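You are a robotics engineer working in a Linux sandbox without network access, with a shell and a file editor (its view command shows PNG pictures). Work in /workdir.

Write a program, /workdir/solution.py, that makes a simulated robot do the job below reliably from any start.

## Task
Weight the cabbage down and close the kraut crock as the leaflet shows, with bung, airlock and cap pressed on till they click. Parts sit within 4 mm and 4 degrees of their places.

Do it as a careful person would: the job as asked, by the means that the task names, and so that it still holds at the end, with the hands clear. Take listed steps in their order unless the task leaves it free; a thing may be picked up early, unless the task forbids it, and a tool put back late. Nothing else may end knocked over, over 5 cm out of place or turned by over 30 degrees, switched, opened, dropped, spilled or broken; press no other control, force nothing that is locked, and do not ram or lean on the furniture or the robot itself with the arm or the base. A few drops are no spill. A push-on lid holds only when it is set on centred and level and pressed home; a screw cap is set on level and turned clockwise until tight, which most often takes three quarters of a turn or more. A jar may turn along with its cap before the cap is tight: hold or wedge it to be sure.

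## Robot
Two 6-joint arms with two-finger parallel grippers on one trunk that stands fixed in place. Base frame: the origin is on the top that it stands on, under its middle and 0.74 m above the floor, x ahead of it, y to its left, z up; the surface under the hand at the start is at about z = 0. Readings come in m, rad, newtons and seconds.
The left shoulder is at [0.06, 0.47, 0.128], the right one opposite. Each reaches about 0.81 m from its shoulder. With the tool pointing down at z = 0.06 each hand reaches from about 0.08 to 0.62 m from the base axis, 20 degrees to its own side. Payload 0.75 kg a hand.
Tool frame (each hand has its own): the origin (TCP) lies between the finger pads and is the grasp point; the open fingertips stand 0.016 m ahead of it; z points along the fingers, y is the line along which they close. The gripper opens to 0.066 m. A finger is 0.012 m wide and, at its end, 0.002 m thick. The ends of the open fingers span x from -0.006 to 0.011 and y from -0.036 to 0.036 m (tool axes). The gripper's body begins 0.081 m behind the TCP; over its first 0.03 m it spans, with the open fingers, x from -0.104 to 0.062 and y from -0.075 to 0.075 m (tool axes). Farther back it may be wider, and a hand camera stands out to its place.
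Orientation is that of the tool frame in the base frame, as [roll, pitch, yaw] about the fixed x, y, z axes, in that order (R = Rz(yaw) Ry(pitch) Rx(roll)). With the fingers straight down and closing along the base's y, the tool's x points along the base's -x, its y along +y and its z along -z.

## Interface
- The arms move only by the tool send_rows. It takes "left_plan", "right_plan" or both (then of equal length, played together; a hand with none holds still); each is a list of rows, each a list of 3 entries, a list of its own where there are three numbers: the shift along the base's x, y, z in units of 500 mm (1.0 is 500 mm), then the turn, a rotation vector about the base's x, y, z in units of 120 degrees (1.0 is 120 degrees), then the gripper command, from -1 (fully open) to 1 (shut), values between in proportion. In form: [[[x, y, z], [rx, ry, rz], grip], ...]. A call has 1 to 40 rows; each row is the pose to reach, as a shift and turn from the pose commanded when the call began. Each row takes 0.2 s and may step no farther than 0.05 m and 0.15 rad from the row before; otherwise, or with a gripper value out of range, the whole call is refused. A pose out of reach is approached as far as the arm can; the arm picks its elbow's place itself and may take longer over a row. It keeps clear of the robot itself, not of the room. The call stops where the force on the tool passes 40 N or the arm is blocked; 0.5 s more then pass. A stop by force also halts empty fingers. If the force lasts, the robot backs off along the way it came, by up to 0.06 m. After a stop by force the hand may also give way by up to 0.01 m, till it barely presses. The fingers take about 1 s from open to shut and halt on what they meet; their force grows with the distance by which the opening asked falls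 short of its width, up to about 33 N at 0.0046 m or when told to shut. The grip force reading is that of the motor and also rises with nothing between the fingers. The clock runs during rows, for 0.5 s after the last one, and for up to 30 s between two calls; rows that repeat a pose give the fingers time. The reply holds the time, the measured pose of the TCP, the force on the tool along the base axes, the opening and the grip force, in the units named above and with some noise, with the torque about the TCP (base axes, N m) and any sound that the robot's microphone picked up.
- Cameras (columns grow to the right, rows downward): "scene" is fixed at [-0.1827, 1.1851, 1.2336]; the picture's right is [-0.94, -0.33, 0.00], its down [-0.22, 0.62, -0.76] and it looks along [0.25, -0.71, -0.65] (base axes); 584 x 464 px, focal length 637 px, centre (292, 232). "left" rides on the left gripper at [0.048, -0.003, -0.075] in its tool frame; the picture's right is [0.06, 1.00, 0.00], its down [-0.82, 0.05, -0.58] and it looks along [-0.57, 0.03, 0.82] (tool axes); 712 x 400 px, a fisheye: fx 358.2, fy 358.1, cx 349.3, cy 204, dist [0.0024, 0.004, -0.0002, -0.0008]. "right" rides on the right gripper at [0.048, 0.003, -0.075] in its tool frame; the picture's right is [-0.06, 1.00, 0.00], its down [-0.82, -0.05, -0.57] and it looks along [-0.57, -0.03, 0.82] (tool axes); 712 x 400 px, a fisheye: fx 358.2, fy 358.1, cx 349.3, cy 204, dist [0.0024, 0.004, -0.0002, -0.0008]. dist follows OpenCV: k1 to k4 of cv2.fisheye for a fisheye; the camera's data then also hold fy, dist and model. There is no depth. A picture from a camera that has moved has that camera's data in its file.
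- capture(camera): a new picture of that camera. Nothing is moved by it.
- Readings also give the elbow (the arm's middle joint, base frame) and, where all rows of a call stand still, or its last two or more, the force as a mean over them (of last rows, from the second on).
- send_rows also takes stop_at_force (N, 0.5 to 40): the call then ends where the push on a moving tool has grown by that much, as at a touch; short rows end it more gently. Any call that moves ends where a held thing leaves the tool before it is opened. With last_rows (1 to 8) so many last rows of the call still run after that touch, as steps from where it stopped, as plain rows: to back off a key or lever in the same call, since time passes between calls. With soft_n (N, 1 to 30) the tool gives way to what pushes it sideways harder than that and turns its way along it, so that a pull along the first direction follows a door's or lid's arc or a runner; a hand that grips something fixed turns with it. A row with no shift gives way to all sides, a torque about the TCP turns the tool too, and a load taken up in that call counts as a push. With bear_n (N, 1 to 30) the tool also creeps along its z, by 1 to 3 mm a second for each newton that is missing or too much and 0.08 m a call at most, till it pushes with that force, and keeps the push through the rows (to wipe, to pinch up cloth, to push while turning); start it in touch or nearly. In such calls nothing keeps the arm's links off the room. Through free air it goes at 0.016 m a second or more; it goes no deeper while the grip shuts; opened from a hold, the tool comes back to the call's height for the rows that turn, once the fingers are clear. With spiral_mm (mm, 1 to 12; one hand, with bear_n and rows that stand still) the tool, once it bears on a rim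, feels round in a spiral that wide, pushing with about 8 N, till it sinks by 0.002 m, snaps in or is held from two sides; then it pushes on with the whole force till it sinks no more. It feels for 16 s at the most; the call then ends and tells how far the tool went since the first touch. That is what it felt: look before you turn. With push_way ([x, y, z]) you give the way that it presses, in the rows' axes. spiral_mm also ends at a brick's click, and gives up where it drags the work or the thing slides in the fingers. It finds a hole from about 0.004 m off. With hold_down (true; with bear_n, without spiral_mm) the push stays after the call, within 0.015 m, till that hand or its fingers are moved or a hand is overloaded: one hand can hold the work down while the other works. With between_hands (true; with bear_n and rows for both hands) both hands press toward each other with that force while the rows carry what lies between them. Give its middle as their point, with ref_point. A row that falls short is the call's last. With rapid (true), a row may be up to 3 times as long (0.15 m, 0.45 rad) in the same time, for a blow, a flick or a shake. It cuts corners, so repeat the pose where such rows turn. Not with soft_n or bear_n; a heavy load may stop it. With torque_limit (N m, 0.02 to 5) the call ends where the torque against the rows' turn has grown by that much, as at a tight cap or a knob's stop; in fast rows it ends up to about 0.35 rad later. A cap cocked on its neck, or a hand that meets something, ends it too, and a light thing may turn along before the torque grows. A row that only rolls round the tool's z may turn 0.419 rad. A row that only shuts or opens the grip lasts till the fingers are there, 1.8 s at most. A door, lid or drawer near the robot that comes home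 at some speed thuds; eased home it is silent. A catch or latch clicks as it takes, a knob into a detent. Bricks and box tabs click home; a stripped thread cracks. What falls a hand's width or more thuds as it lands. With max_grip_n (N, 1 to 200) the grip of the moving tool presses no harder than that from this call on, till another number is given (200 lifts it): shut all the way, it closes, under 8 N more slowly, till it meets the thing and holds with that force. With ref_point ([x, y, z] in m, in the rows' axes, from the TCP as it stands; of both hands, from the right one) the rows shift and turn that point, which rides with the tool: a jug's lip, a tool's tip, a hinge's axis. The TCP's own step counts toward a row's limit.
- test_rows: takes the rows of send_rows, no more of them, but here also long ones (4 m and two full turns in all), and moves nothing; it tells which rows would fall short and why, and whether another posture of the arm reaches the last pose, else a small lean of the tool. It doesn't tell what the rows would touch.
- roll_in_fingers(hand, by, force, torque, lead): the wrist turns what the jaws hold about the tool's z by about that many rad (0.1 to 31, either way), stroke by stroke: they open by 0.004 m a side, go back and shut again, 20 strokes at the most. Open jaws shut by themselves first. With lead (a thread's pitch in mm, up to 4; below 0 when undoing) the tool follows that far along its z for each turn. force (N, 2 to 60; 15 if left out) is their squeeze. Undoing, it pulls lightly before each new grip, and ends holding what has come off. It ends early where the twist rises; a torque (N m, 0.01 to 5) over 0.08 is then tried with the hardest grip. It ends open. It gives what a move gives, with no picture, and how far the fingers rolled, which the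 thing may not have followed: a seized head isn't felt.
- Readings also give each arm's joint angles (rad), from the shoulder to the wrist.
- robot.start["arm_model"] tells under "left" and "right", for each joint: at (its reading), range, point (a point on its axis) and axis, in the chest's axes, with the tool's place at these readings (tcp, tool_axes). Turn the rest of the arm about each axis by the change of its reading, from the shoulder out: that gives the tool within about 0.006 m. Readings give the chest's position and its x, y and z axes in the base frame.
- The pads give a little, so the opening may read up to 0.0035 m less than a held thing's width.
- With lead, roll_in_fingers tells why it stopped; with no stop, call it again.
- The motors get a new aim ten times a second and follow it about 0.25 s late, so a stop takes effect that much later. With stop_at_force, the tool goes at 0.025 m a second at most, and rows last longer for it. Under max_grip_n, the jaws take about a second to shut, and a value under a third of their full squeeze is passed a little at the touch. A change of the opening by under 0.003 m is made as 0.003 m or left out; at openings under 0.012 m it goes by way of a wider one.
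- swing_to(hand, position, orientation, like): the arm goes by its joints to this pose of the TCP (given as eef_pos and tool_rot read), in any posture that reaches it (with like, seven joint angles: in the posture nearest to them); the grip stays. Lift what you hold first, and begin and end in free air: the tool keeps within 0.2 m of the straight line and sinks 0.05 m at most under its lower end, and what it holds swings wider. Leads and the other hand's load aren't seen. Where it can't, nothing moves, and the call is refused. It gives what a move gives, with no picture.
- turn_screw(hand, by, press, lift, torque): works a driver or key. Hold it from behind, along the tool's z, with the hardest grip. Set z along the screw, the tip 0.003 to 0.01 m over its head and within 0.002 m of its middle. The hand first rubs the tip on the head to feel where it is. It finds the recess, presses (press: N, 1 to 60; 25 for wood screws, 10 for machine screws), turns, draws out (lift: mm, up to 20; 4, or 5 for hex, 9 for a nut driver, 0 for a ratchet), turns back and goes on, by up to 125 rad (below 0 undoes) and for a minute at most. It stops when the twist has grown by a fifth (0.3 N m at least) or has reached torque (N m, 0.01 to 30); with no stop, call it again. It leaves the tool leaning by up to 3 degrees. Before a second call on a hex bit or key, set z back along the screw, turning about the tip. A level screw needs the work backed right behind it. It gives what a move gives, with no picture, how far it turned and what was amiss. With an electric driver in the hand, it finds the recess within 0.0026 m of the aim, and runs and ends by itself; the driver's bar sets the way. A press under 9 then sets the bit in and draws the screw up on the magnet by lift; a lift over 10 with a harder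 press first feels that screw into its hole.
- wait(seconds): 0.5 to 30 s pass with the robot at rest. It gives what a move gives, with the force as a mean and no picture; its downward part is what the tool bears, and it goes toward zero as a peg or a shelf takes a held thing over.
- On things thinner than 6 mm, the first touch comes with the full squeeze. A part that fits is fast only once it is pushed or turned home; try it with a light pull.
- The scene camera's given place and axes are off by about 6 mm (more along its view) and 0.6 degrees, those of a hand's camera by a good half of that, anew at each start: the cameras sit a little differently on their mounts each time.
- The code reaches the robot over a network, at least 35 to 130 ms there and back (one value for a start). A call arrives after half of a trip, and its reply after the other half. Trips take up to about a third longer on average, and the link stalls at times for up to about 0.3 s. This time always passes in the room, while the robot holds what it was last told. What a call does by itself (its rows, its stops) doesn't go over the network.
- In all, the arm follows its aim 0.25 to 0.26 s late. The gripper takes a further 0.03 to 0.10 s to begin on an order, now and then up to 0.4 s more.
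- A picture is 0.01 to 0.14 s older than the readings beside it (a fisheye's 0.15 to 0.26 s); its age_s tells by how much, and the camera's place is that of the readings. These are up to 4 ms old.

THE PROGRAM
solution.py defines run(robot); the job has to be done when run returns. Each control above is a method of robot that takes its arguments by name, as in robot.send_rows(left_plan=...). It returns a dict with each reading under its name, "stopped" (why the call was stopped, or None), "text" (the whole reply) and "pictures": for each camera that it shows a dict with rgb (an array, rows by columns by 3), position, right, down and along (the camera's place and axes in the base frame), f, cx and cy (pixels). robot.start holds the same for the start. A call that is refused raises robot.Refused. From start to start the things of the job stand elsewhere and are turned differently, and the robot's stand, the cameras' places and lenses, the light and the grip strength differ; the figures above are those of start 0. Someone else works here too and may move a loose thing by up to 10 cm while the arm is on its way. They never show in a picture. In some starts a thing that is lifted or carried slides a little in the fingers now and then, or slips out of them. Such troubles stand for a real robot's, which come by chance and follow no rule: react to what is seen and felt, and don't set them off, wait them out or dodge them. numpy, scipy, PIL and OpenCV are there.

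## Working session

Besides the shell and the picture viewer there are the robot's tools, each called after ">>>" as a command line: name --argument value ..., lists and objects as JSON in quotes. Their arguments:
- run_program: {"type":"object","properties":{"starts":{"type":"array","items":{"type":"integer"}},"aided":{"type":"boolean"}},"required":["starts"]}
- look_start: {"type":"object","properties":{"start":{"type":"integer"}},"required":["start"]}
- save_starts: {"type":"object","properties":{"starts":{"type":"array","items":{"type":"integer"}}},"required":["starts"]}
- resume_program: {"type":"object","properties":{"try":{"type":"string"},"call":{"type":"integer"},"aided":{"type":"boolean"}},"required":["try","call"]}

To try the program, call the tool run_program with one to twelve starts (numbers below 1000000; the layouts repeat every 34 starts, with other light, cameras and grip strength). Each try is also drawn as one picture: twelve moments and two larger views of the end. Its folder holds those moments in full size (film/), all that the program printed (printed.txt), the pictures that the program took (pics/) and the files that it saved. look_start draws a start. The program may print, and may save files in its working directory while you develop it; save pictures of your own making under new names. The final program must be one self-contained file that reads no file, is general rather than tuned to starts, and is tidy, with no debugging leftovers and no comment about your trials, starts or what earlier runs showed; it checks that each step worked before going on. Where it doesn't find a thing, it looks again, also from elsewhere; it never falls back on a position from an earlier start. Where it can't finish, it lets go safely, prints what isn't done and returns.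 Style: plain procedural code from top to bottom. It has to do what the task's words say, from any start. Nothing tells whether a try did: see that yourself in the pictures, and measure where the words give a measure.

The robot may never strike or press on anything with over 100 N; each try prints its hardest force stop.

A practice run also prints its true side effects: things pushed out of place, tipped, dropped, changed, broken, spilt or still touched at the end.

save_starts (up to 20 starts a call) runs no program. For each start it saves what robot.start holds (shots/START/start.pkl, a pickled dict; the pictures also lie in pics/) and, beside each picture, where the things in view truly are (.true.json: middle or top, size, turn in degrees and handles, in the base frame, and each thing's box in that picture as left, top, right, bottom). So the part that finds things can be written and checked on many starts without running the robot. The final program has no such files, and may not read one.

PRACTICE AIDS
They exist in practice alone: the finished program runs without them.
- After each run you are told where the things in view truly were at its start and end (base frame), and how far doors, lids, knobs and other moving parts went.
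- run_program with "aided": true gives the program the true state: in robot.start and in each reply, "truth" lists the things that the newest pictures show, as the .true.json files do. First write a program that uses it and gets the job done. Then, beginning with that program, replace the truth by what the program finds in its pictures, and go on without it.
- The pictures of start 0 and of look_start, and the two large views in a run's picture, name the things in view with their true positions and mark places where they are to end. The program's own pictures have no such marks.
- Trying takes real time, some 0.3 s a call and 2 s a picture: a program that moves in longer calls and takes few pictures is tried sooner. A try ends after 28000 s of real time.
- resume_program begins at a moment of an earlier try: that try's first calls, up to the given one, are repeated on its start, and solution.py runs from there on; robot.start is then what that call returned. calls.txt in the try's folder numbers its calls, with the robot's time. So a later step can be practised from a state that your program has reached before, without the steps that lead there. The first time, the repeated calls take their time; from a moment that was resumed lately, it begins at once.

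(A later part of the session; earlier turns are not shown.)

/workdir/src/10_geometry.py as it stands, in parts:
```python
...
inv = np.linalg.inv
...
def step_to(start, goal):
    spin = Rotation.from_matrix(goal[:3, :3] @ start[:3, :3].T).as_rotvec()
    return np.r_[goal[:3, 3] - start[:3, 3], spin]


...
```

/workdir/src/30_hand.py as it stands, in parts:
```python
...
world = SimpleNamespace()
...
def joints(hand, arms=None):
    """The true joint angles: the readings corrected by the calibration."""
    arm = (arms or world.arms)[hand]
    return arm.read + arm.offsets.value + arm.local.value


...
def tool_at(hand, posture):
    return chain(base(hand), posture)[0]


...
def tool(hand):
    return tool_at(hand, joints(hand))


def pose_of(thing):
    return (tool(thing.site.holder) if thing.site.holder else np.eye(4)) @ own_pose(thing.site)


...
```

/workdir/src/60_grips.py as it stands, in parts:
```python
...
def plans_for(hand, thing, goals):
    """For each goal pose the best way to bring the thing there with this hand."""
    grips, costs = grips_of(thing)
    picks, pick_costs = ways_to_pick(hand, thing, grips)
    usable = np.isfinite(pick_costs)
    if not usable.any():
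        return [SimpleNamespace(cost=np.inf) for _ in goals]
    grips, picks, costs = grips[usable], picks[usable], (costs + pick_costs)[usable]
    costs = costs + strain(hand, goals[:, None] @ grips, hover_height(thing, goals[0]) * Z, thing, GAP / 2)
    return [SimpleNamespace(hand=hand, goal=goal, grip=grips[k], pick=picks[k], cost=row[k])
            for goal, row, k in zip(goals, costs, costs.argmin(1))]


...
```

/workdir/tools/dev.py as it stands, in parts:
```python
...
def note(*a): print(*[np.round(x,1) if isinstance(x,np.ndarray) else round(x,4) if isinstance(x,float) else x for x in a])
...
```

```bash
cd /workdir && cat exp/all1.py tools/dev.py tools/plan0.py tools/lib.py tools/build.py tools/mont.py; ls runs; cat shots/0/pics/*scene*.true.json | head -c 5000
```

```text
STEPS=[('follower','crock',0.0667,3),('weight1','follower',0.007,3),('weight2','follower',0.007,3),('gasket','crock',0.1318,0),('lid','crock',0.1193,3),('bung','lid',0.0225,28),('airlock','bung',0.001,28),('float','airlock',0.057,0),('cap','airlock',0.072,28)]
def run(robot):
    robot=Rec(robot);begin(robot)
    try:
        aided_survey(robot);T=world.things
        for h in HANDS:
            study(h,T['crock'],5);rest(h)
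        for name,on,z,force in STEPS:
            t=T[name];hand='left' if t.kind in('follower','weight','gasket') else 'right'
            def seat(): return frame(origin=pose_of(T[on])[:3,3]+z*Z)
            goals=seat()@SPINS
            if name=='weight1':
                c=np.array([p.cost for p in plans_for(hand,t,goals)])+np.roll([p.cost for p in plans_for(hand,T['weight2'],goals)],12);goals=goals[[c.argmin()]]
            if name=='weight2': goals=(frame(pose_of(T['weight1'])[:3,:3]@turn(Z,np.pi),seat()[:3,3]))[None]
            plan=min(plans_for(hand,t,goals),key=lambda p:p.cost)
            print('==',name,'cost',round(plan.cost,1))
            lift=hover_height(t,plan.goal);place=plan.goal@plan.grip
            note('lean',angle_between(plan.pick[:3,2],-Z)/DEG,angle_between(place[:3,2],-Z)/DEG,'xz',place[2,0],'lift',lift,joints_for(hand,plan.pick),joints_for(hand,place))
            avoid=[joints_for(hand,P) for P in(plan.pick,place,shifted(place,lift*Z))]
            if t.kind in('follower','lid'): rest(hand)
            w=watch(other(hand),seat()[:3,3]+0.02*Z,(45,60) if t.kind in('follower','weight') else (15,35),avoid);print('watch',w)
            pick(plan,t);observe(hand,t);compare(robot,name)
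            G=lambda:frame(plan.goal[:3,:3],seat()[:3,3])
            travel(hand,joints_for(hand,align(hand,t,G(),lift+0.005)))
            glide(hand,align(hand,t,G(),lift));resite(t,pose_of(t),spread(0.002,3),hand);VERB[0]=1
            observe(hand,t,T[on]);a=pose_of(t)
            if w: observe(other(hand),t,T[on])
            VERB[0]=0;note('observer changed',step_to(a,pose_of(t))*1e3);compare(robot,name)
            top=lift-0.009
            for l in(lift-0.004,top): glide(hand,align(hand,t,G(),l))
            settle(hand,align(hand,t,G(),top));note('aligned',step_to(G(),pose_of(t))*1e3)
            if force<10:
                for l in np.linspace(top,0.002,int(top/0.015)+2)[1:]: glide(hand,align(hand,t,G(),l))
            if force: print('click',press(hand,t,G(),force,0.008))
            if w: observe(other(hand),t,T[on]);compare(robot,name)
            let_go(hand,max(lift,0.03));grip(hand,OPEN);VERB[0]=1
            if name=='gasket': resite(t,shifted(pose_of(t),-0.01*Z),spread(0.002,1))
            if name=='float': resite(t,shifted(pose_of(t),-0.025*Z),spread(0.005,2))
            observe(hand,t)
            if w: observe(other(hand),t)
            VERB[0]=0;compare(robot,name)
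        for h in HANDS: rest(h)
    finally: robot.save()
"""dev helpers appended to the sources"""
import pickle,os
KIND={'kraut crock':'crock','wooden follower':'follower','half weight':'weight','rubber gasket':'gasket','crock lid':'lid','rubber bung':'bung','red float':'float','airlock cap':'cap','airlock':'airlock','drying block':'block','pickling salt box':'salt box','kraut tamper':'tamper','cabbage':'cabbage','leaflet':'leaflet','ring rest':'rest'}
def truth_pose(t):
    k=KIND[t['name']];c=np.array(t['centre']);R=turn(Z,t['yaw']*DEG)
    if k=='airlock' and t['tilt']>45:
        z=-R[:,0];return frame(np.array([np.cross(Z,z),Z,z]).T,c-z*0.041)
    if k=='weight': return frame(R,[*(c-R@[0,0.030,0])[:2],t['foot_top_z'][0]])
    return frame(R,[c[0],c[1],t['foot_top_z'][0]])
def truth_things(lists):
    seen={}
    for L in lists:
        for t in L:
            if t['name'] in KIND: seen[(t['name'],tuple(np.round(t['centre'],2)))]=t
    out={}
    for t in seen.values():
        k=KIND[t['name']];T=truth_pose(t)
        if any(kk==k and norm(TT[:3,3]-T[:3,3])<0.02 for kk,TT in out.values()): continue
        n=k if k not in('weight','cabbage') else k+str(1+sum(kk==k for kk,_ in out.values()));out[n]=(k,T)
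    return out
class Rec:
    def __init__(s,robot): s.r=robot;s.start=robot.start;s.Refused=robot.Refused;s.log=[('start',{},robot.start,None)]
    def __getattr__(s,n):
        def f(**kw):
            r=getattr(s.r,n)(**kw);s.log.append((n,kw,r,{h:(getattr(a,'aim',None),a.offsets.value.copy()) for h,a in world.arms.items()}));return r
        return f
    def save(s): pickle.dump(s.log,open('rec.pkl','wb'))
def note(*a): print(*[np.round(x,1) if isinstance(x,np.ndarray) else round(x,4) if isinstance(x,float) else x for x in a])
np.set_printoptions(suppress=True,linewidth=200)
def truth_now(robot,kinds=None):
    r=[r for _,_,r,_ in robot.log if 'truth' in r][-1];return r['truth']
def aided_survey(robot):
    tr=[robot.start['truth']]
    for h,s in(('left',1),('right',-1)):
        resume(h);q=joints(h).copy();q[1:]=REST[1:];sweep(h,[joints(h),q]);tr.append(robot.capture(camera=h)['truth'])
        sweep(h,[joints(h),REST]);p=look(h);tr.append(truth_now(robot))
        f=SimpleNamespace(name='fingers',kind='fingers',shape=fingers_shape(world.arms[h].width),site=site(np.eye(4),spread(1e-4,0.05),h))
        print('fingers',accept(sight(p,f)))
    tr.append(robot.capture(camera='scene')['truth'])
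    for n,(k,T) in truth_things(tr).items():
        add_thing(n,k,T,spread([.003,.003,.0003],[.1,.1,1]) if k!='airlock' else spread([.003,.003,.0005],[1,1,2]))
    print(list(world.things))
_accept=accept
def accept(s):
    g=_accept(s)
    if s is not None and VERB[0]: print('      ',s.hand,[t.name for t in world.things.values() if t.site is s.site],f'q{s.quality:.2f} s{s.surprise:.0f} v{s.share:.2f}',g)
    return g
VERB=[0]
def compare(robot,name):
    t=world.things[name];P=pose_of(t);c=[x for x in truth_now(robot) if KIND.get(x['name'])==t.kind]
    if c:
        x=min(c,key=lambda x:norm(np.array(x['centre'])-P[:3,3]));print('   TRUTH',name,x['centre'],x['foot_top_z'],'tilt',x['tilt'],'yaw',x['yaw'],'| est',np.round(P[:3,3]*1e3,1),'tilt',round(angle_between(P[:3,2],Z)/DEG,1))
exec(open('/workdir/tools/lib.py').read())
import json,time,sys
def layout(s):
    begin(SimpleNamespace(start=pickle.load(open(f'/workdir/shots/{s}/start.pkl','rb'))))
    for n,(k,T) in truth_things([json.load(open(f))['things'] for f in glob.glob(f'/workdir/shots/{s}/pics/*.true.json')]).items(): add_thing(n,k,T)
    return world.things
if __name__=='__main__':
  Z0=dict(follower=.0667,weight1=.0737,weight2=.0737,gasket=.1318,lid=.1193,bung=.1418,airlock=.1428,float=.2,cap=.215)
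  for s in range(int(sys.argv[1]),int(sys.argv[2])):
    T=layout(s);o=f'{s:2d} ';t0=time.time()
    if 'crock' not in T: print(s,'no crock');continue
    c=pose_of(T['crock'])[:3,3]
    for n,z in Z0.items():
        if n not in T: o+=f'{n[:3]} ---       ';continue
        t=T[n];hand='left' if t.kind in('follower','weight','gasket') else 'right';goals=frame(origin=c+z*Z)@SPINS
        if n=='weight1' and 'weight2' in T:
            cc=np.array([p.cost for p in plans_for(hand,t,goals)])+np.roll([p.cost for p in plans_for(hand,T['weight2'],goals)],12);goals=goals[[cc.argmin()]];k=cc.argmin()
        if n=='weight2': goals=goals[[(k+12)%24]]
        p=min(plans_for(hand,t,goals),key=lambda p:p.cost)
        o+=f'{n[:3]} {p.cost:4.1f}'+(f'/{angle_between(p.pick[:3,2],-Z)/DEG:2.0f}/{angle_between((p.goal@p.grip)[:3,2],-Z)/DEG:2.0f} ' if p.cost<1e9 else '       ')
        resite(t,goals[0] if p.cost>1e9 else p.goal,spread(.001,1))
        if n=='gasket': resite(t,shifted(pose_of(t),-.01*Z),spread(.001,1))
        if n=='float': resite(t,shifted(pose_of(t),-.025*Z),spread(.001,1))
    print(o,round(time.time()-t0))
import glob
for _f in sorted(glob.glob('/workdir/src/*.py'))+['/workdir/tools/dev.py','/workdir/tools/models.py']: exec(compile(open(_f).read(),_f,'exec'))
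np.set_printoptions(suppress=True,linewidth=170,precision=2)
import glob,sys
src=''.join(open(f).read() for f in sorted(glob.glob('/workdir/src/*.py')))
if len(sys.argv)>1: src+='\n\n'+open('/workdir/tools/dev.py').read()+'\n'+open(sys.argv[1]).read()
open('/workdir/solution.py','w').write(src)
import sys,cv2,numpy as np,argparse
a=argparse.ArgumentParser();a.add_argument('f',nargs='+');a.add_argument('-o',default='view/m.jpg');a.add_argument('-c',type=int,default=2);a.add_argument('-s',type=float,default=1);a.add_argument('-r',action='store_true');a.add_argument('-k',default=None)
a=a.parse_args()
ims=[]
for f in a.f:
    im=cv2.imread(f)
    if a.k:
        x0,y0,x1,y1=map(int,a.k.split(','));im=im[y0:y1,x0:x1]
    if a.r: im=im[::-1,::-1]
    im=cv2.resize(im,None,fx=a.s,fy=a.s,interpolation=cv2.INTER_CUBIC if a.s>1 else cv2.INTER_AREA)
    cv2.putText(im,f.split('/')[-1][:-4],(4,14),0,.5,(255,255,0),1); ims.append(im)
H=max(i.shape[0] for i in ims);W=max(i.shape[1] for i in ims)
ims=[cv2.copyMakeBorder(i,0,H-i.shape[0],0,W-i.shape[1],0) for i in ims]
while len(ims)%a.c: ims.append(ims[0]*0)
cv2.imwrite(a.o,np.vstack([np.hstack(ims[i:i+a.c]) for i in range(0,len(ims),a.c)]),[1,93])
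003_start5
004_start6
005_start6
006_start1
006_start12
006_start6
007_start1
008_start18
008_start29
009_start6
010_start18
011_start6
{"time_s": 0.0, "things": [{"name": "kraut crock", "centre": [0.238, -0.097, 0.066], "size": [0.156, 0.156, 0.132], "yaw": -91.0, "tilt": 0, "foot_top_z": [0.0, 0.132], "box": [276, 193, 334, 262]}, {"name": "wooden follower", "centre": [0.258, 0.079, 0.022], "size": [0.118, 0.118, 0.043], "yaw": -88.0, "tilt": 0, "foot_top_z": [0.0, 0.043], "box": [255, 273, 299, 302]}, {"name": "half weight", "centre": [0.122, 0.127, 0.017], "size": [0.116, 0.056, 0.033], "yaw": 180.0, "tilt": 0, "foot_top_z": [0.0, 0.033], "box": [296, 299, 339, 325]}, {"name": "half weight", "centre": [0.487, 0.256, 0.017], "size": [0.116, 0.056, 0.033], "yaw": -129.0, "tilt": 0, "foot_top_z": [0.0, 0.033], "box": [150, 299, 194, 328]}, {"name": "rubber gasket", "centre": [0.418, 0.026, 0.018], "size": [0.145, 0.145, 0.004], "yaw": -88.0, "tilt": 0, "foot_top_z": [0.016, 0.02], "box": [203, 238, 252, 274]}, {"name": "crock lid", "centre": [0.164, -0.27, 0.019], "size": [0.144, 0.144, 0.037], "yaw": 1.0, "tilt": 0, "foot_top_z": [0.0, 0.037], "box": [329, 197, 370, 229]}, {"name": "red float", "centre": [0.387, -0.112, 0.017], "size": [0.022, 0.022, 0.033], "yaw": -74.0, "tilt": 0, "foot_top_z": [0.0, 0.033]}, {"name": "rubber bung", "centre": [0.451, -0.268, 0.014], "size": [0.032, 0.03, 0.028], "yaw": 2.0, "tilt": 0, "foot_top_z": [0.0, 0.028]}, {"name": "airlock", "centre": [0.46, -0.153, 0.018], "size": [0.035, 0.035, 0.082], "yaw": -154.0, "tilt": 90, "foot_top_z": [0.0, 0.035], "box": [226, 207, 250, 221]}, {"name": "airlock cap", "centre": [0.309, -0.431, 0.007], "size": [0.043, 0.043, 0.013], "yaw": 140.0, "tilt": 0, "foot_top_z": [0.0, 0.013], "box": [310, 169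, 323, 180]}, {"name": "kraut tamper", "centre": [0.48, -0.62, 0.127], "size": [0.08, 0.08, 0.253], "yaw": -90.0, "tilt": 0, "foot_top_z": [0.0, 0.253], "box": [275, 73, 298, 142]}, {"name": "ring rest", "centre": [0.418, 0.026, 0.008], "size": [0.161, 0.087, 0.016], "yaw": -88.0, "tilt": 0, "foot_top_z": [0.0, 0.016], "box": [204, 235, 247, 283]}, {"name": "pickling salt box", "centre": [0.3, -0.65, 0.055], "size": [0.138, 0.118, 0.11], "yaw": -98.0, "tilt": 0, "foot_top_z": [0.0, 0.11], "box": [315, 101, 363, 154]}, {"name": "drying block", "centre": [0.404, -0.283, 0.015], "size": [0.12, 0.06, 0.03], "yaw": -95.0, "tilt": 0, "foot_top_z": [0.0, 0.03], "box": [266, 176, 290, 210]}, {"name": "leaflet", "centre": [0.641, -0.045, 0.133], "size": [0.42, 0.193, 0.265], "yaw": -90.0, "tilt": 0, "foot_top_z": [0.0, 0.265], "box": [96, 112, 224, 283]}]}
```

View /workdir/start0/pics/000_scene.png

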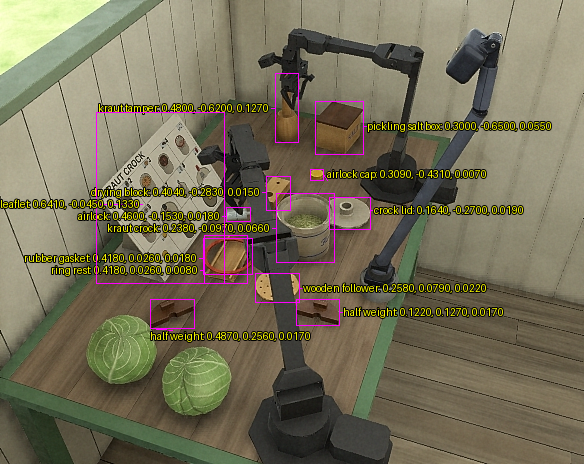

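```bash
cd /workdir && export OMP_NUM_THREADS=1 OPENBLAS_NUM_THREADS=1 && sed -i "s/gasket=.1318/gasket=.137/; s/float=.2,/float=.204,/; s/shifted(pose_of(t),-.01\*Z)/shifted(pose_of(t),-.0152*Z)/" tools/plan0.py && sed -i "s/('gasket','crock',0.1318,0)/('gasket','crock',0.137,0)/; s/('float','airlock',0.057,0)/('float','airlock',0.061,0)/; s/shifted(pose_of(t),-0.01\*Z)/shifted(pose_of(t),-0.0152*Z)/" exp/all1.py && (python tools/plan0.py 0 4 & python tools/plan0.py 17 20; wait); python tools/build.py exp/all1.py
```

```text
17 fol  1.5/ 0/ 0 wei  2.0/ 0/ 0 wei  2.0/ 8/ 8 gas  2.5/ 0/ 0 lid  1.4/ 0/ 0 bun  2.3/ 0/ 0 air  4.3/23/68 flo  3.4/ 8/ 8 cap  3.0/ 8/ 8  2
18 fol  1.9/15/15 wei  2.6/15/15 wei  2.5/15/15 gas  2.4/ 0/ 0 lid  1.6/15/15 bun  2.4/ 0/ 0 air  3.1/23/68 flo  2.5/ 0/ 0 cap  2.5/ 0/ 0  2
19 fol  1.4/ 0/ 0 wei  2.4/ 8/ 8 wei  2.1/ 0/ 0 gas  2.8/ 0/ 0 lid  1.4/ 8/ 8 bun  2.3/ 8/ 8 air  inf       flo  4.9/ 8/ 8 cap  3.2/15/15  2
 0 fol  1.9/15/15 wei  2.6/15/15 wei  2.5/15/15 gas  2.8/ 0/ 0 lid  1.6/ 0/ 0 bun  2.8/ 0/ 0 air  7.2/15/90 flo  3.0/ 0/ 0 cap  2.5/ 0/ 0  1
 1 fol  1.6/ 8/ 8 wei  2.3/ 8/ 8 wei  2.0/ 0/ 0 gas  2.6/ 0/ 0 lid  1.3/ 8/ 8 bun  2.4/ 8/ 8 air  3.0/30/60 flo  4.1/ 8/ 8 cap  2.8/ 8/ 8  2
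 2 fol  1.6/ 8/ 8 wei  2.1/ 0/ 0 wei  1.9/ 0/ 0 gas  2.4/ 0/ 0 lid  1.4/ 8/ 8 bun  3.7/23/23 air  4.2/15/75 flo  3.7/ 8/ 8 cap  2.9/ 8/ 8  2
 3 fol  1.5/ 0/ 0 wei  2.0/ 8/ 8 wei  1.9/ 0/ 0 gas  2.6/ 0/ 0 lid  1.4/ 8/ 8 bun  2.4/ 8/ 8 air  2.9/30/60 flo  3.6/ 8/ 8 cap  2.9/ 8/ 8  2
```

>>> run_program --starts '[18]' --aided true

```text
start 18: the program crashed; ended at 415 s after 171 calls; force stops 0; side effects: kraut gasket is still touched; picture: runs/012_start18/film.png
truly, at the start (base frame, m): kraut crock middle [0.222, -0.098, 0.066], turned 0.0 degrees; wooden follower middle [0.176, 0.063, 0.022], turned 3.0 degrees; half weight middle [0.357, 0.263, 0.017], turned 18.0 degrees; half weight middle [0.096, 0.213, 0.017], turned 19.0 degrees; rubber gasket middle [0.41, 0.03, 0.018], turned -88.0 degrees; crock lid middle [0.183, -0.332, 0.019], turned -179.0 degrees; red float middle [0.37, -0.441, 0.017], turned -175.0 degrees; rubber bung middle [0.405, -0.182, 0.014], turned 176.0 degrees; airlock middle [0.32, -0.514, 0.018], turned -114.0 degrees; airlock cap middle [0.459, -0.431, 0.007], turned 104.0 degrees; cabbage middle [0.3, 0.465, 0.068], turned -70.0 degrees; pickling salt box middle [0.3, -0.65, 0.055], turned -98.0 degrees; cabbage middle [0.5, 0.445, 0.068], turned 50.0 degrees; kraut tamper middle [0.48, -0.62, 0.127], turned -90.0 degrees; drying block middle [0.405, -0.265, 0.015], turned -90.0 degrees
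truly, at the end (base frame, m): kraut crock middle [0.222, -0.098, 0.066], turned 0.0 degrees; wooden follower middle [0.221, -0.097, 0.092], turned 75.0 degrees; half weight middle [0.25, -0.09, 0.094], turned -75.0 degrees; half weight middle [0.193, -0.105, 0.093], turned 105.0 degrees; rubber gasket middle [0.214, -0.041, 0.135], turned 18.0 degrees; crock lid middle [0.183, -0.332, 0.019], turned -179.0 degrees; red float middle [0.37, -0.441, 0.017], turned -175.0 degrees; rubber bung middle [0.405, -0.182, 0.014], turned 176.0 degrees; airlock middle [0.32, -0.514, 0.018], turned -114.0 degrees; airlock cap middle [0.459, -0.431, 0.007], turned 104.0 degrees; drying block middle [0.405, -0.265, 0.015], turned -90.0 degrees; ring rest middle [0.413, 0.025, 0.008], turned -88.0 degrees; leaflet middle [0.621, -0.195, 0.133], turned -91.0 degrees
| est [220.  -97.6  77. ] tilt 0.4
== weight2 cost 2.5
lean 15.0 14.7711 xz -0.2549 lift 0.054 [-1.2 -0.1  2.4 -0.4  0.9  1.8] [-1.4  0.7  0.9  0.   1.3 -0. ]
watch True
gripped weight2 0.0126 [-1.4 -0.5 -0.4  2.3  2.  -1.7]
   TRUTH weight2 [0.095, 0.215, 0.045] [0.028, 0.062] tilt 1 yaw 18.0 | est [103.6 186.1  25.9] tilt 1.1
       left ['weight2'] q0.64 s2 v0.44 True
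       right ['weight2'] q0.41 s3 v0.81 True
       right ['follower'] q0.63 s1 v0.27 True
       right ['crock'] q0.67 s1 v0.70 True
       right ['weight1'] q0.44 s1 v0.57 True
observer changed [ 0.3 -0.1 -0.2  5.8 -9.6  2. ]
   TRUTH weight2 [0.192, -0.105, 0.15] [0.132, 0.168] tilt 1 yaw 105.0 | est [219.8 -96.7 133.8] tilt 1.5
aligned [  0.2  -1.2  48.8 -11.1  -4.8   0.4]
  press 0 [ 0.8 -0.3 -0.3 -8.1 -4.3 -0.3] [  4.6 -18.5   6.7] 0.0126 []
click False
   TRUTH weight2 [0.193, -0.105, 0.093] [0.077, 0.11] tilt 0 yaw 105.0 | est [221.4 -97.6  76.7] tilt 0.5
       left ['weight2'] q0.54 s1 v0.63 True
       left ['weight1'] q0.57 s3 v0.54 True
       left ['lid'] q0.71 s2 v0.52 True
       right ['weight2'] q0.53 s4 v0.59 True
       right ['crock'] q0.65 s0 v0.80 True
       right ['weight1'] q0.60 s2 v0.57 True
   TRUTH weight2 [0.193, -0.105, 0.094] [0.077, 0.11] tilt 0 yaw 105.0 | est [221.2 -97.7  76.8] tilt 1.2
== gasket cost 2.4
lean 0.0044 0.0001 xz -0.0 lift 0.012 [-0.9  0.6  1.4 -0.   1.2 -1.4] [-1.3  0.6  0.9 -0.   1.6 -1.5]
watch True
gripped gasket 0.007 [ 1.1 -0.5  1.7 -2.3 -4.  -0.2]
   TRUTH gasket [0.41, 0.033, 0.026] [0.021, 0.032] tilt 2 yaw -85.0 | est [409.2  32.9  24. ] tilt 2.1
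       left ['gasket'] q0.80 s1 v0.26 True
       left ['crock'] q0.60 s0 v0.18 True
       right ['gasket'] q0.87 s1 v0.63 True
       right ['crock'] q0.64 s1 v0.73 True
observer changed [-0.2  0.1  0.4 -1.8 -1.1  0.2]
   TRUTH gasket [0.214, -0.041, 0.135] [0.13, 0.139] tilt 2 yaw 18.0 | est [213.2 -40.7 132.5] tilt 1.5
Traceback (most recent call last):
  File "solution.py", line 1133, in run
    for l in(lift-0.004,top): glide(hand,align(hand,t,G(),l))
                              ~~~~~^^^^^^^^^^^^^^^^^^^^^^^^^^
  File "solution.py", line 781, in glide
    raise Trouble(f"the {hand} arm can't go straight there")
<run_path>.Trouble: the left arm can't go straight there
```

```bash
cd /workdir && cat runs/012_start18/printed.txt | head -70
```

```text
fingers True
fingers True
["left arm's base", "right arm's base", 'trunk', 'crock', 'follower', 'weight1', 'weight2', 'gasket', 'lid', 'float', 'bung', 'airlock', 'cap', 'cabbage1', 'salt box', 'cabbage2', 'tamper', 'block']
== follower cost 1.9
lean 14.9907 15.0 xz 0.2588 lift 0.066 [-1.2  0.3  1.9 -0.3  0.8 -2.1] [-1.2  0.7  0.9 -0.2  1.3 -2.5]
watch True
gripped follower 0.0148 [-0.9 -0.4 -0.  -1.2 -1.2 -1.9]
   TRUTH follower [0.174, 0.066, 0.046] [0.024, 0.068] tilt 0 yaw 2.0 | est [173.9  65.2  24.9] tilt 0.4
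       left ['follower'] q0.52 s2 v0.49 True
       left ['crock'] q0.67 s1 v0.22 True
       left ['gasket'] q0.86 s1 v0.72 True
       right ['follower'] q0.71 s2 v0.73 True
       right ['crock'] q0.71 s5 v0.64 True
       right ['gasket'] q0.84 s3 v0.90 True
observer changed [-0.3  0.1 -0.5  0.4  4.6 -2.6]
   TRUTH follower [0.221, -0.097, 0.143] [0.121, 0.166] tilt 1 yaw 73.0 | est [220.5 -97.4 122.3] tilt 0.4
aligned [-0.5 -0.1 60.8 -2.9  0.4  0.2]
  press 0 [-0.6  0.3  7.1 -2.4  0.   2. ] [-3.2 14.7 -3.7] 0.0148 []
click False
   TRUTH follower [0.222, -0.098, 0.095] [0.073, 0.117] tilt 1 yaw 75.0 | est [220.7 -97.7  73.5] tilt 0.2
       left ['follower'] q0.75 s8 v0.99 True
       left ['crock'] q0.60 s2 v0.55 True
       left ['gasket'] q0.82 s1 v0.70 True
       right ['follower'] q0.82 s3 v0.64 True
       right ['crock'] q0.66 s0 v0.72 True
       right ['gasket'] q0.86 s1 v0.90 True
   TRUTH follower [0.221, -0.097, 0.092] [0.07, 0.113] tilt 0 yaw 75.0 | est [220.6 -97.1  70.1] tilt 0.1
== weight1 cost 2.5
lean 15.0 15.0 xz -0.2588 lift 0.054 [-0.7  0.1  2.1  0.3  0.8 -1.3] [-1.2  0.7  0.9 -0.   1.3  0.1]
watch True
gripped weight1 0.0126 [-0.2 -0.1 -0.3  0.5  3.   3.5]
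   TRUTH weight1 [0.354, 0.263, 0.042] [0.025, 0.06] tilt 1 yaw 18.0 | est [364.5 233.9  25.1] tilt 2.4
       left ['weight1'] q0.59 s4 v0.44 True
       left ['follower'] q0.65 s2 v0.24 True
       right ['weight1'] q0.61 s13 v0.78 True
       right ['follower'] q0.66 s6 v0.55 True
       right ['crock'] q0.68 s0 v0.63 True
observer changed [ -0.1  -0.6  -2.   10.6 -24.   10.5]
   TRUTH weight1 [0.25, -0.089, 0.135] [0.117, 0.154] tilt 3 yaw -75.0 | est [220.8 -96.3 117.1] tilt 1.8
aligned [-0.6 -0.4 44.9 -3.7  3.2 -3.4]
  press 0 [-0.6 -0.9  2.6 -3.2 -0.5 -1.1] [  4.5 -14.7  -1.4] 0.0126 []
click False
   TRUTH weight1 [0.25, -0.09, 0.097] [0.08, 0.115] tilt 2 yaw -75.0 | est [220.4 -98.2  79.6] tilt 0.9
       left ['weight1'] q0.53 s2 v0.60 True
       right ['weight1'] q0.58 s7 v0.90 True
       right ['crock'] q0.67 s0 v0.70 True
   TRUTH weight1 [0.25, -0.089, 0.094] [0.077, 0.11] tilt 0 yaw -75.0 | est [220.  -97.6  77. ] tilt 0.4
== weight2 cost 2.5
lean 15.0 14.7711 xz -0.2549 lift 0.054 [-1.2 -0.1  2.4 -0.4  0.9  1.8] [-1.4  0.7  0.9  0.   1.3 -0. ]
watch True
gripped weight2 0.0126 [-1.4 -0.5 -0.4  2.3  2.  -1.7]
   TRUTH weight2 [0.095, 0.215, 0.045] [0.028, 0.062] tilt 1 yaw 18.0 | est [103.6 186.1  25.9] tilt 1.1
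       left ['weight2'] q0.64 s2 v0.44 True
       right ['weight2'] q0.41 s3 v0.81 True
       right ['follower'] q0.63 s1 v0.27 True
       right ['crock'] q0.67 s1 v0.70 True
       right ['weight1'] q0.44 s1 v0.57 True
observer changed [ 0.3 -0.1 -0.2  5.8 -9.6  2. ]
   TRUTH weight2 [0.192, -0.105, 0.15] [0.132, 0.168] tilt 1 yaw 105.0 | est [219.8 -96.7 133.8] tilt 1.5
aligned [  0.2  -1.2  48.8 -11.1  -4.8   0.4]
  press 0 [ 0.8 -0.3 -0.3 -8.1 -4.3 -0.3] [  4.6 -18.5   6.7] 0.0126 []
click False
   TRUTH weight2 [0.193, -0.105, 0.093] [0.077, 0.11] tilt 0 yaw 105.0 | est [221.4 -97.6  76.7] tilt 0.5
       left ['weight2'] q0.54 s1 v0.63 True
       left ['weight1'] q0.57 s3 v0.54 True
       left ['lid'] q0.71 s2 v0.52 True
       right ['weight2'] q0.53 s4 v0.59 True
       right ['crock'] q0.65 s0 v0.80 True
       right ['weight1'] q0.60 s2 v0.57 True
   TRUTH weight2 [0.193, -0.105, 0.094] [0.077, 0.11] tilt 0 yaw 105.0 | est [221.2 -97.7  76.8] tilt 1.2
```

View /workdir/runs/012_start18/film.png

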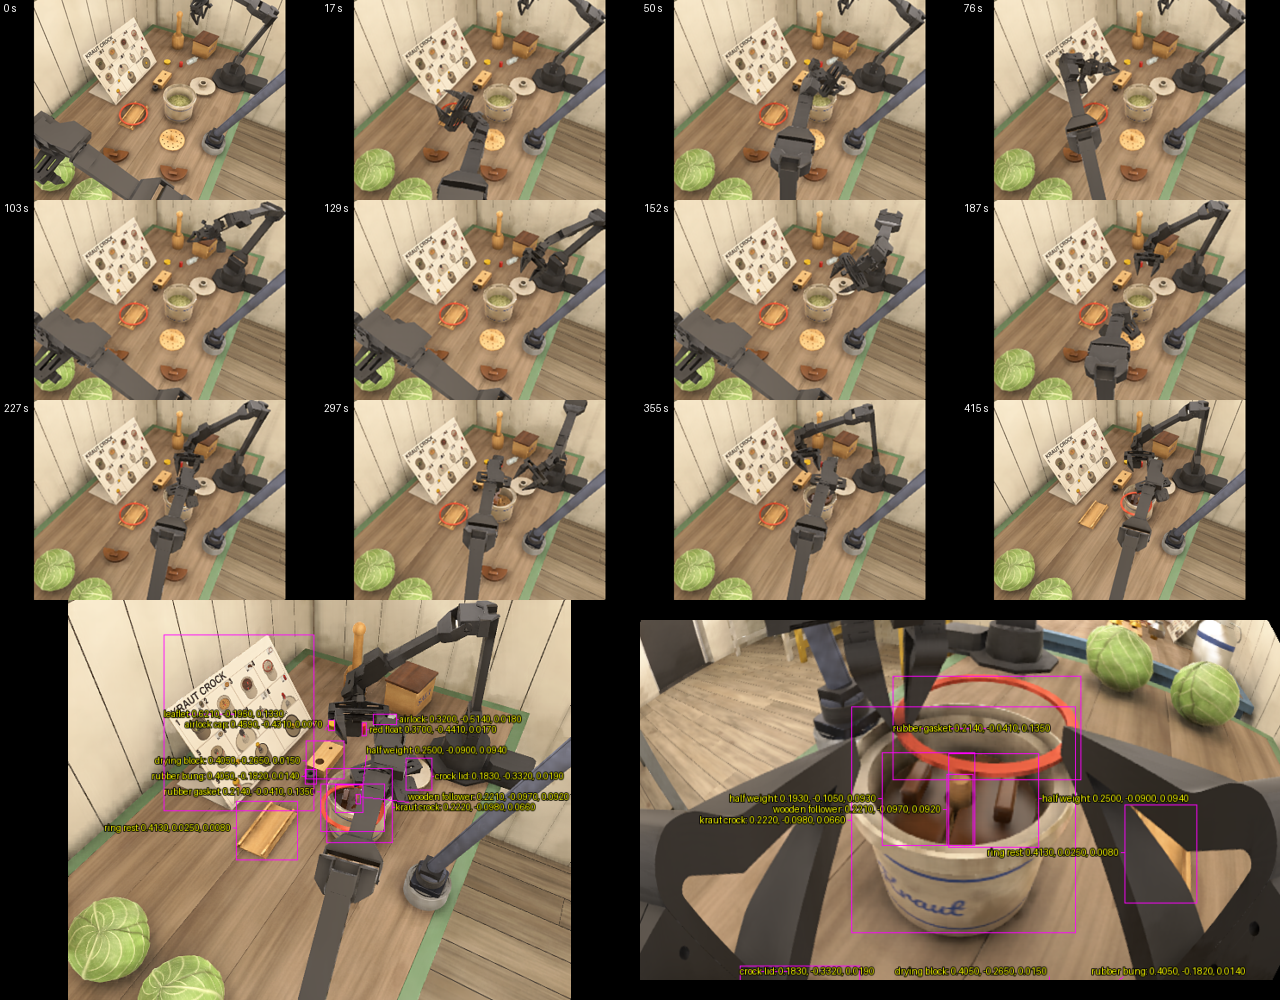

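```bash
cd /workdir && python - <<'E'
import re
s=open('src/60_grips.py').read()
s=s.replace('''    return [SimpleNamespace(hand=hand, goal=goal, grip=grips[k], pick=picks[k], cost=row[k])
            for goal, row, k in zip(goals, costs, costs.argmin(1))]''','''    return [SimpleNamespace(hand=hand, pick=picks[k], place=goal @ grips[k], cost=row[k],
                            goal=goal @ grips[k] @ inv(picks[k]) @ pose_of(thing))
            for goal, row, k in zip(goals, costs, costs.argmin(1))]''')
open('src/60_grips.py','w').write(s)
s=open('exp/all1.py').read()
s=s.replace("place=plan.goal@plan.grip","place=plan.place")
open('exp/all1.py','w').write(s)
s=open('tools/plan0.py').read()
s=s.replace("(p.goal@p.grip)","p.place")
open('tools/plan0.py','w').write(s)
s=open('tools/dev.py').read()
s+='''
_follow=follow;TRACK=[0]
def follow(hand,postures,push=None):
    a=tool(hand);r=_follow(hand,postures,push);arm=world.arms[hand]
    if TRACK[0]:
        G=tool_at(hand,postures[-1]);note('         trk',hand[0],len(postures),'move',step_to(a,G)[:3]*1e3,'miss',step_to(G,tool(hand))*1e3,'q',(joints(hand)-postures[-1])*1e3,'bias',arm.bias*1e3,'F',arm.force)
    return r
'''
open('tools/dev.py','w').write(s)
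E
sed -i 's/^    robot=Rec(robot);begin(robot)/    robot=Rec(robot);begin(robot);TRACK[0]=1/' exp/all1.py; python tools/build.py exp/all1.py
```

```text
(no output)
```

>>> run_program --starts '[18]' --aided true

```text
start 18: the program crashed; ended at 460 s after 211 calls; force stops 0; side effects: kraut bung is still touched; picture: runs/013_start18/film.png
truly, at the start (base frame, m): kraut crock middle [0.222, -0.098, 0.066], turned 0.0 degrees; wooden follower middle [0.176, 0.063, 0.022], turned 3.0 degrees; half weight middle [0.357, 0.263, 0.017], turned 18.0 degrees; half weight middle [0.096, 0.213, 0.017], turned 19.0 degrees; rubber gasket middle [0.41, 0.03, 0.018], turned -88.0 degrees; crock lid middle [0.183, -0.332, 0.019], turned -179.0 degrees; red float middle [0.37, -0.441, 0.017], turned -175.0 degrees; rubber bung middle [0.405, -0.182, 0.014], turned 176.0 degrees; airlock middle [0.32, -0.514, 0.018], turned -114.0 degrees; airlock cap middle [0.459, -0.431, 0.007], turned 104.0 degrees; cabbage middle [0.3, 0.465, 0.068], turned -70.0 degrees; pickling salt box middle [0.3, -0.65, 0.055], turned -98.0 degrees; cabbage middle [0.5, 0.445, 0.068], turned 50.0 degrees; kraut tamper middle [0.48, -0.62, 0.127], turned -90.0 degrees; drying block middle [0.405, -0.265, 0.015], turned -90.0 degrees
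truly, at the end (base frame, m): kraut crock middle [0.222, -0.098, 0.066], turned 0.0 degrees; crock lid middle [0.223, -0.098, 0.138], turned 105.0 degrees; red float middle [0.37, -0.441, 0.017], turned -175.0 degrees; rubber bung middle [0.403, -0.182, 0.014], turned 174.0 degrees; airlock middle [0.32, -0.514, 0.018], turned -114.0 degrees; airlock cap middle [0.459, -0.431, 0.007], turned 104.0 degrees; drying block middle [0.405, -0.265, 0.015], turned -90.0 degrees; ring rest middle [0.412, 0.027, 0.008], turned -88.0 degrees; leaflet middle [0.621, -0.195, 0.133], turned -91.0 degrees; kraut tamper middle [0.48, -0.62, 0.127], turned -90.0 degrees
ed [-0.4 -0.1  9.3 -0.6 -0.2 -0.4]
         trk r 1 move [ 0.4  0.1 -7.3] miss [-0.3  0.2 -0.9  0.3 -1.5  3.1] q [ 1.4  0.8  1.9 -0.5 -3.  -2.9] bias [ 0.1 -0.4  2.3  2.4 -4.3  1.1] F [0.3 0.4 1.7]
         trk r 2 move [ 0.3 -0.2 -2. ] miss [ 0.3 -0.1  1.3  3.2  3.9 -6. ] q [-3.1 -2.2 -0.2  5.   1.4  2.2] bias [ 0.1 -0.4  2.3  2.4 -4.3  1.1] F [ 0.5 -0.2  5.5]
  press 0 [ 0.2  0.   0.4  3.2  3.9 -6. ] [ 0.5 -0.2  5.5] 0.0418 []
click False
   TRUTH lid [0.223, -0.098, 0.138] [0.119, 0.157] tilt 0 yaw 105.0 | est [221.7 -98.6 119.9] tilt 0.3
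         trk r 1 move [-0. -0.  0.] miss [ 0.4 -0.2 -0.2 -1.3  3.8 -3.5] q [-2.2  1.5 -0.8  2.1  2.2  1.6] bias [ 0.1 -0.4  2.3  2.4 -4.3  1.1] F [-0.2 -0.2  2.7]
         trk r 4 move [ 0.  0. 30.] miss [-0.3  0.4 -1.8 -3.1  5.6 -3.8] q [ 0.1  4.2  1.3  2.7 -0.9  3.2] bias [ 0.1 -3.3  1.3  0.5 -3.6 -1.1] F [ 0.6  0.5 -5.9]
       right ['lid'] q0.62 s1 v0.77 True
       right ['bung'] q0.65 s1 v1.00 True
       left ['lid'] q0.65 s4 v0.73 True
       left ['bung'] q0.70 s0 v1.00 True
   TRUTH lid [0.223, -0.098, 0.138] [0.119, 0.156] tilt 0 yaw 105.0 | est [222.  -99.1 119.7] tilt 0.2
== bung cost 2.4
lean 0.0133 0.0001 xz -0.0 lift 0.026 [0.7 0.4 1.6 0.  1.1 2.1] [1.1 0.1 1.6 0.  1.4 2.2]
watch True
         trk r 16 move [177.4 -83.9 -94.8] miss [  1.4   0.4   4.3   8.5 -12.5   0.6] q [ -0.9 -10.2   0.8  -1.4  -5.6  -0.9] bias [ 0.7  3.9  0.8  1.5  0.3 -0.5] F [-5.1 -3.9  0.6]
         trk r 4 move [ -1.6  -1.  -29.1] miss [ 1.3  0.9  1.7  2.3 -3.9 -4. ] q [-0.  -0.3 -5.9 -0.8  1.7  4.5] bias [ 0.7  4.1  4.9  1.5 -0.9 -3.6] F [1.7 1.3 3.9]
         trk r 3 move [ -1.3  -0.9 -16.7] miss [ 0.1 -0.   0.5  1.1 -3.7 -1.9] q [ 0.5 -2.8  2.6 -1.7 -3.4  3.2] bias [ 0.7  6.   3.   1.8  1.5 -5.6] F [1.  1.3 4.4]
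         trk r 2 move [ -0.1   0.  -10.5] miss [-0.7 -0.7  0.1 -3.6  5.2  3.3] q [-0.4  0.7 -1.6  0.5  7.2 -3.9] bias [ 0.7  5.5  4.2  1.8 -3.5 -2.8] F [1.3 1.  5.1]
gripped bung 0.0252 [-1.4 -0.4 -0.7 -0.6  6.   5.5]
Traceback (most recent call last):
  File "solution.py", line 1133, in run
    pick(plan,t);observe(hand,t);compare(robot,name)
    ~~~~^^^^^^^^
  File "solution.py", line 1015, in pick
    raise Trouble(f"the fingers missed the {thing.name}")
<run_path>.Trouble: the fingers missed the bung
```

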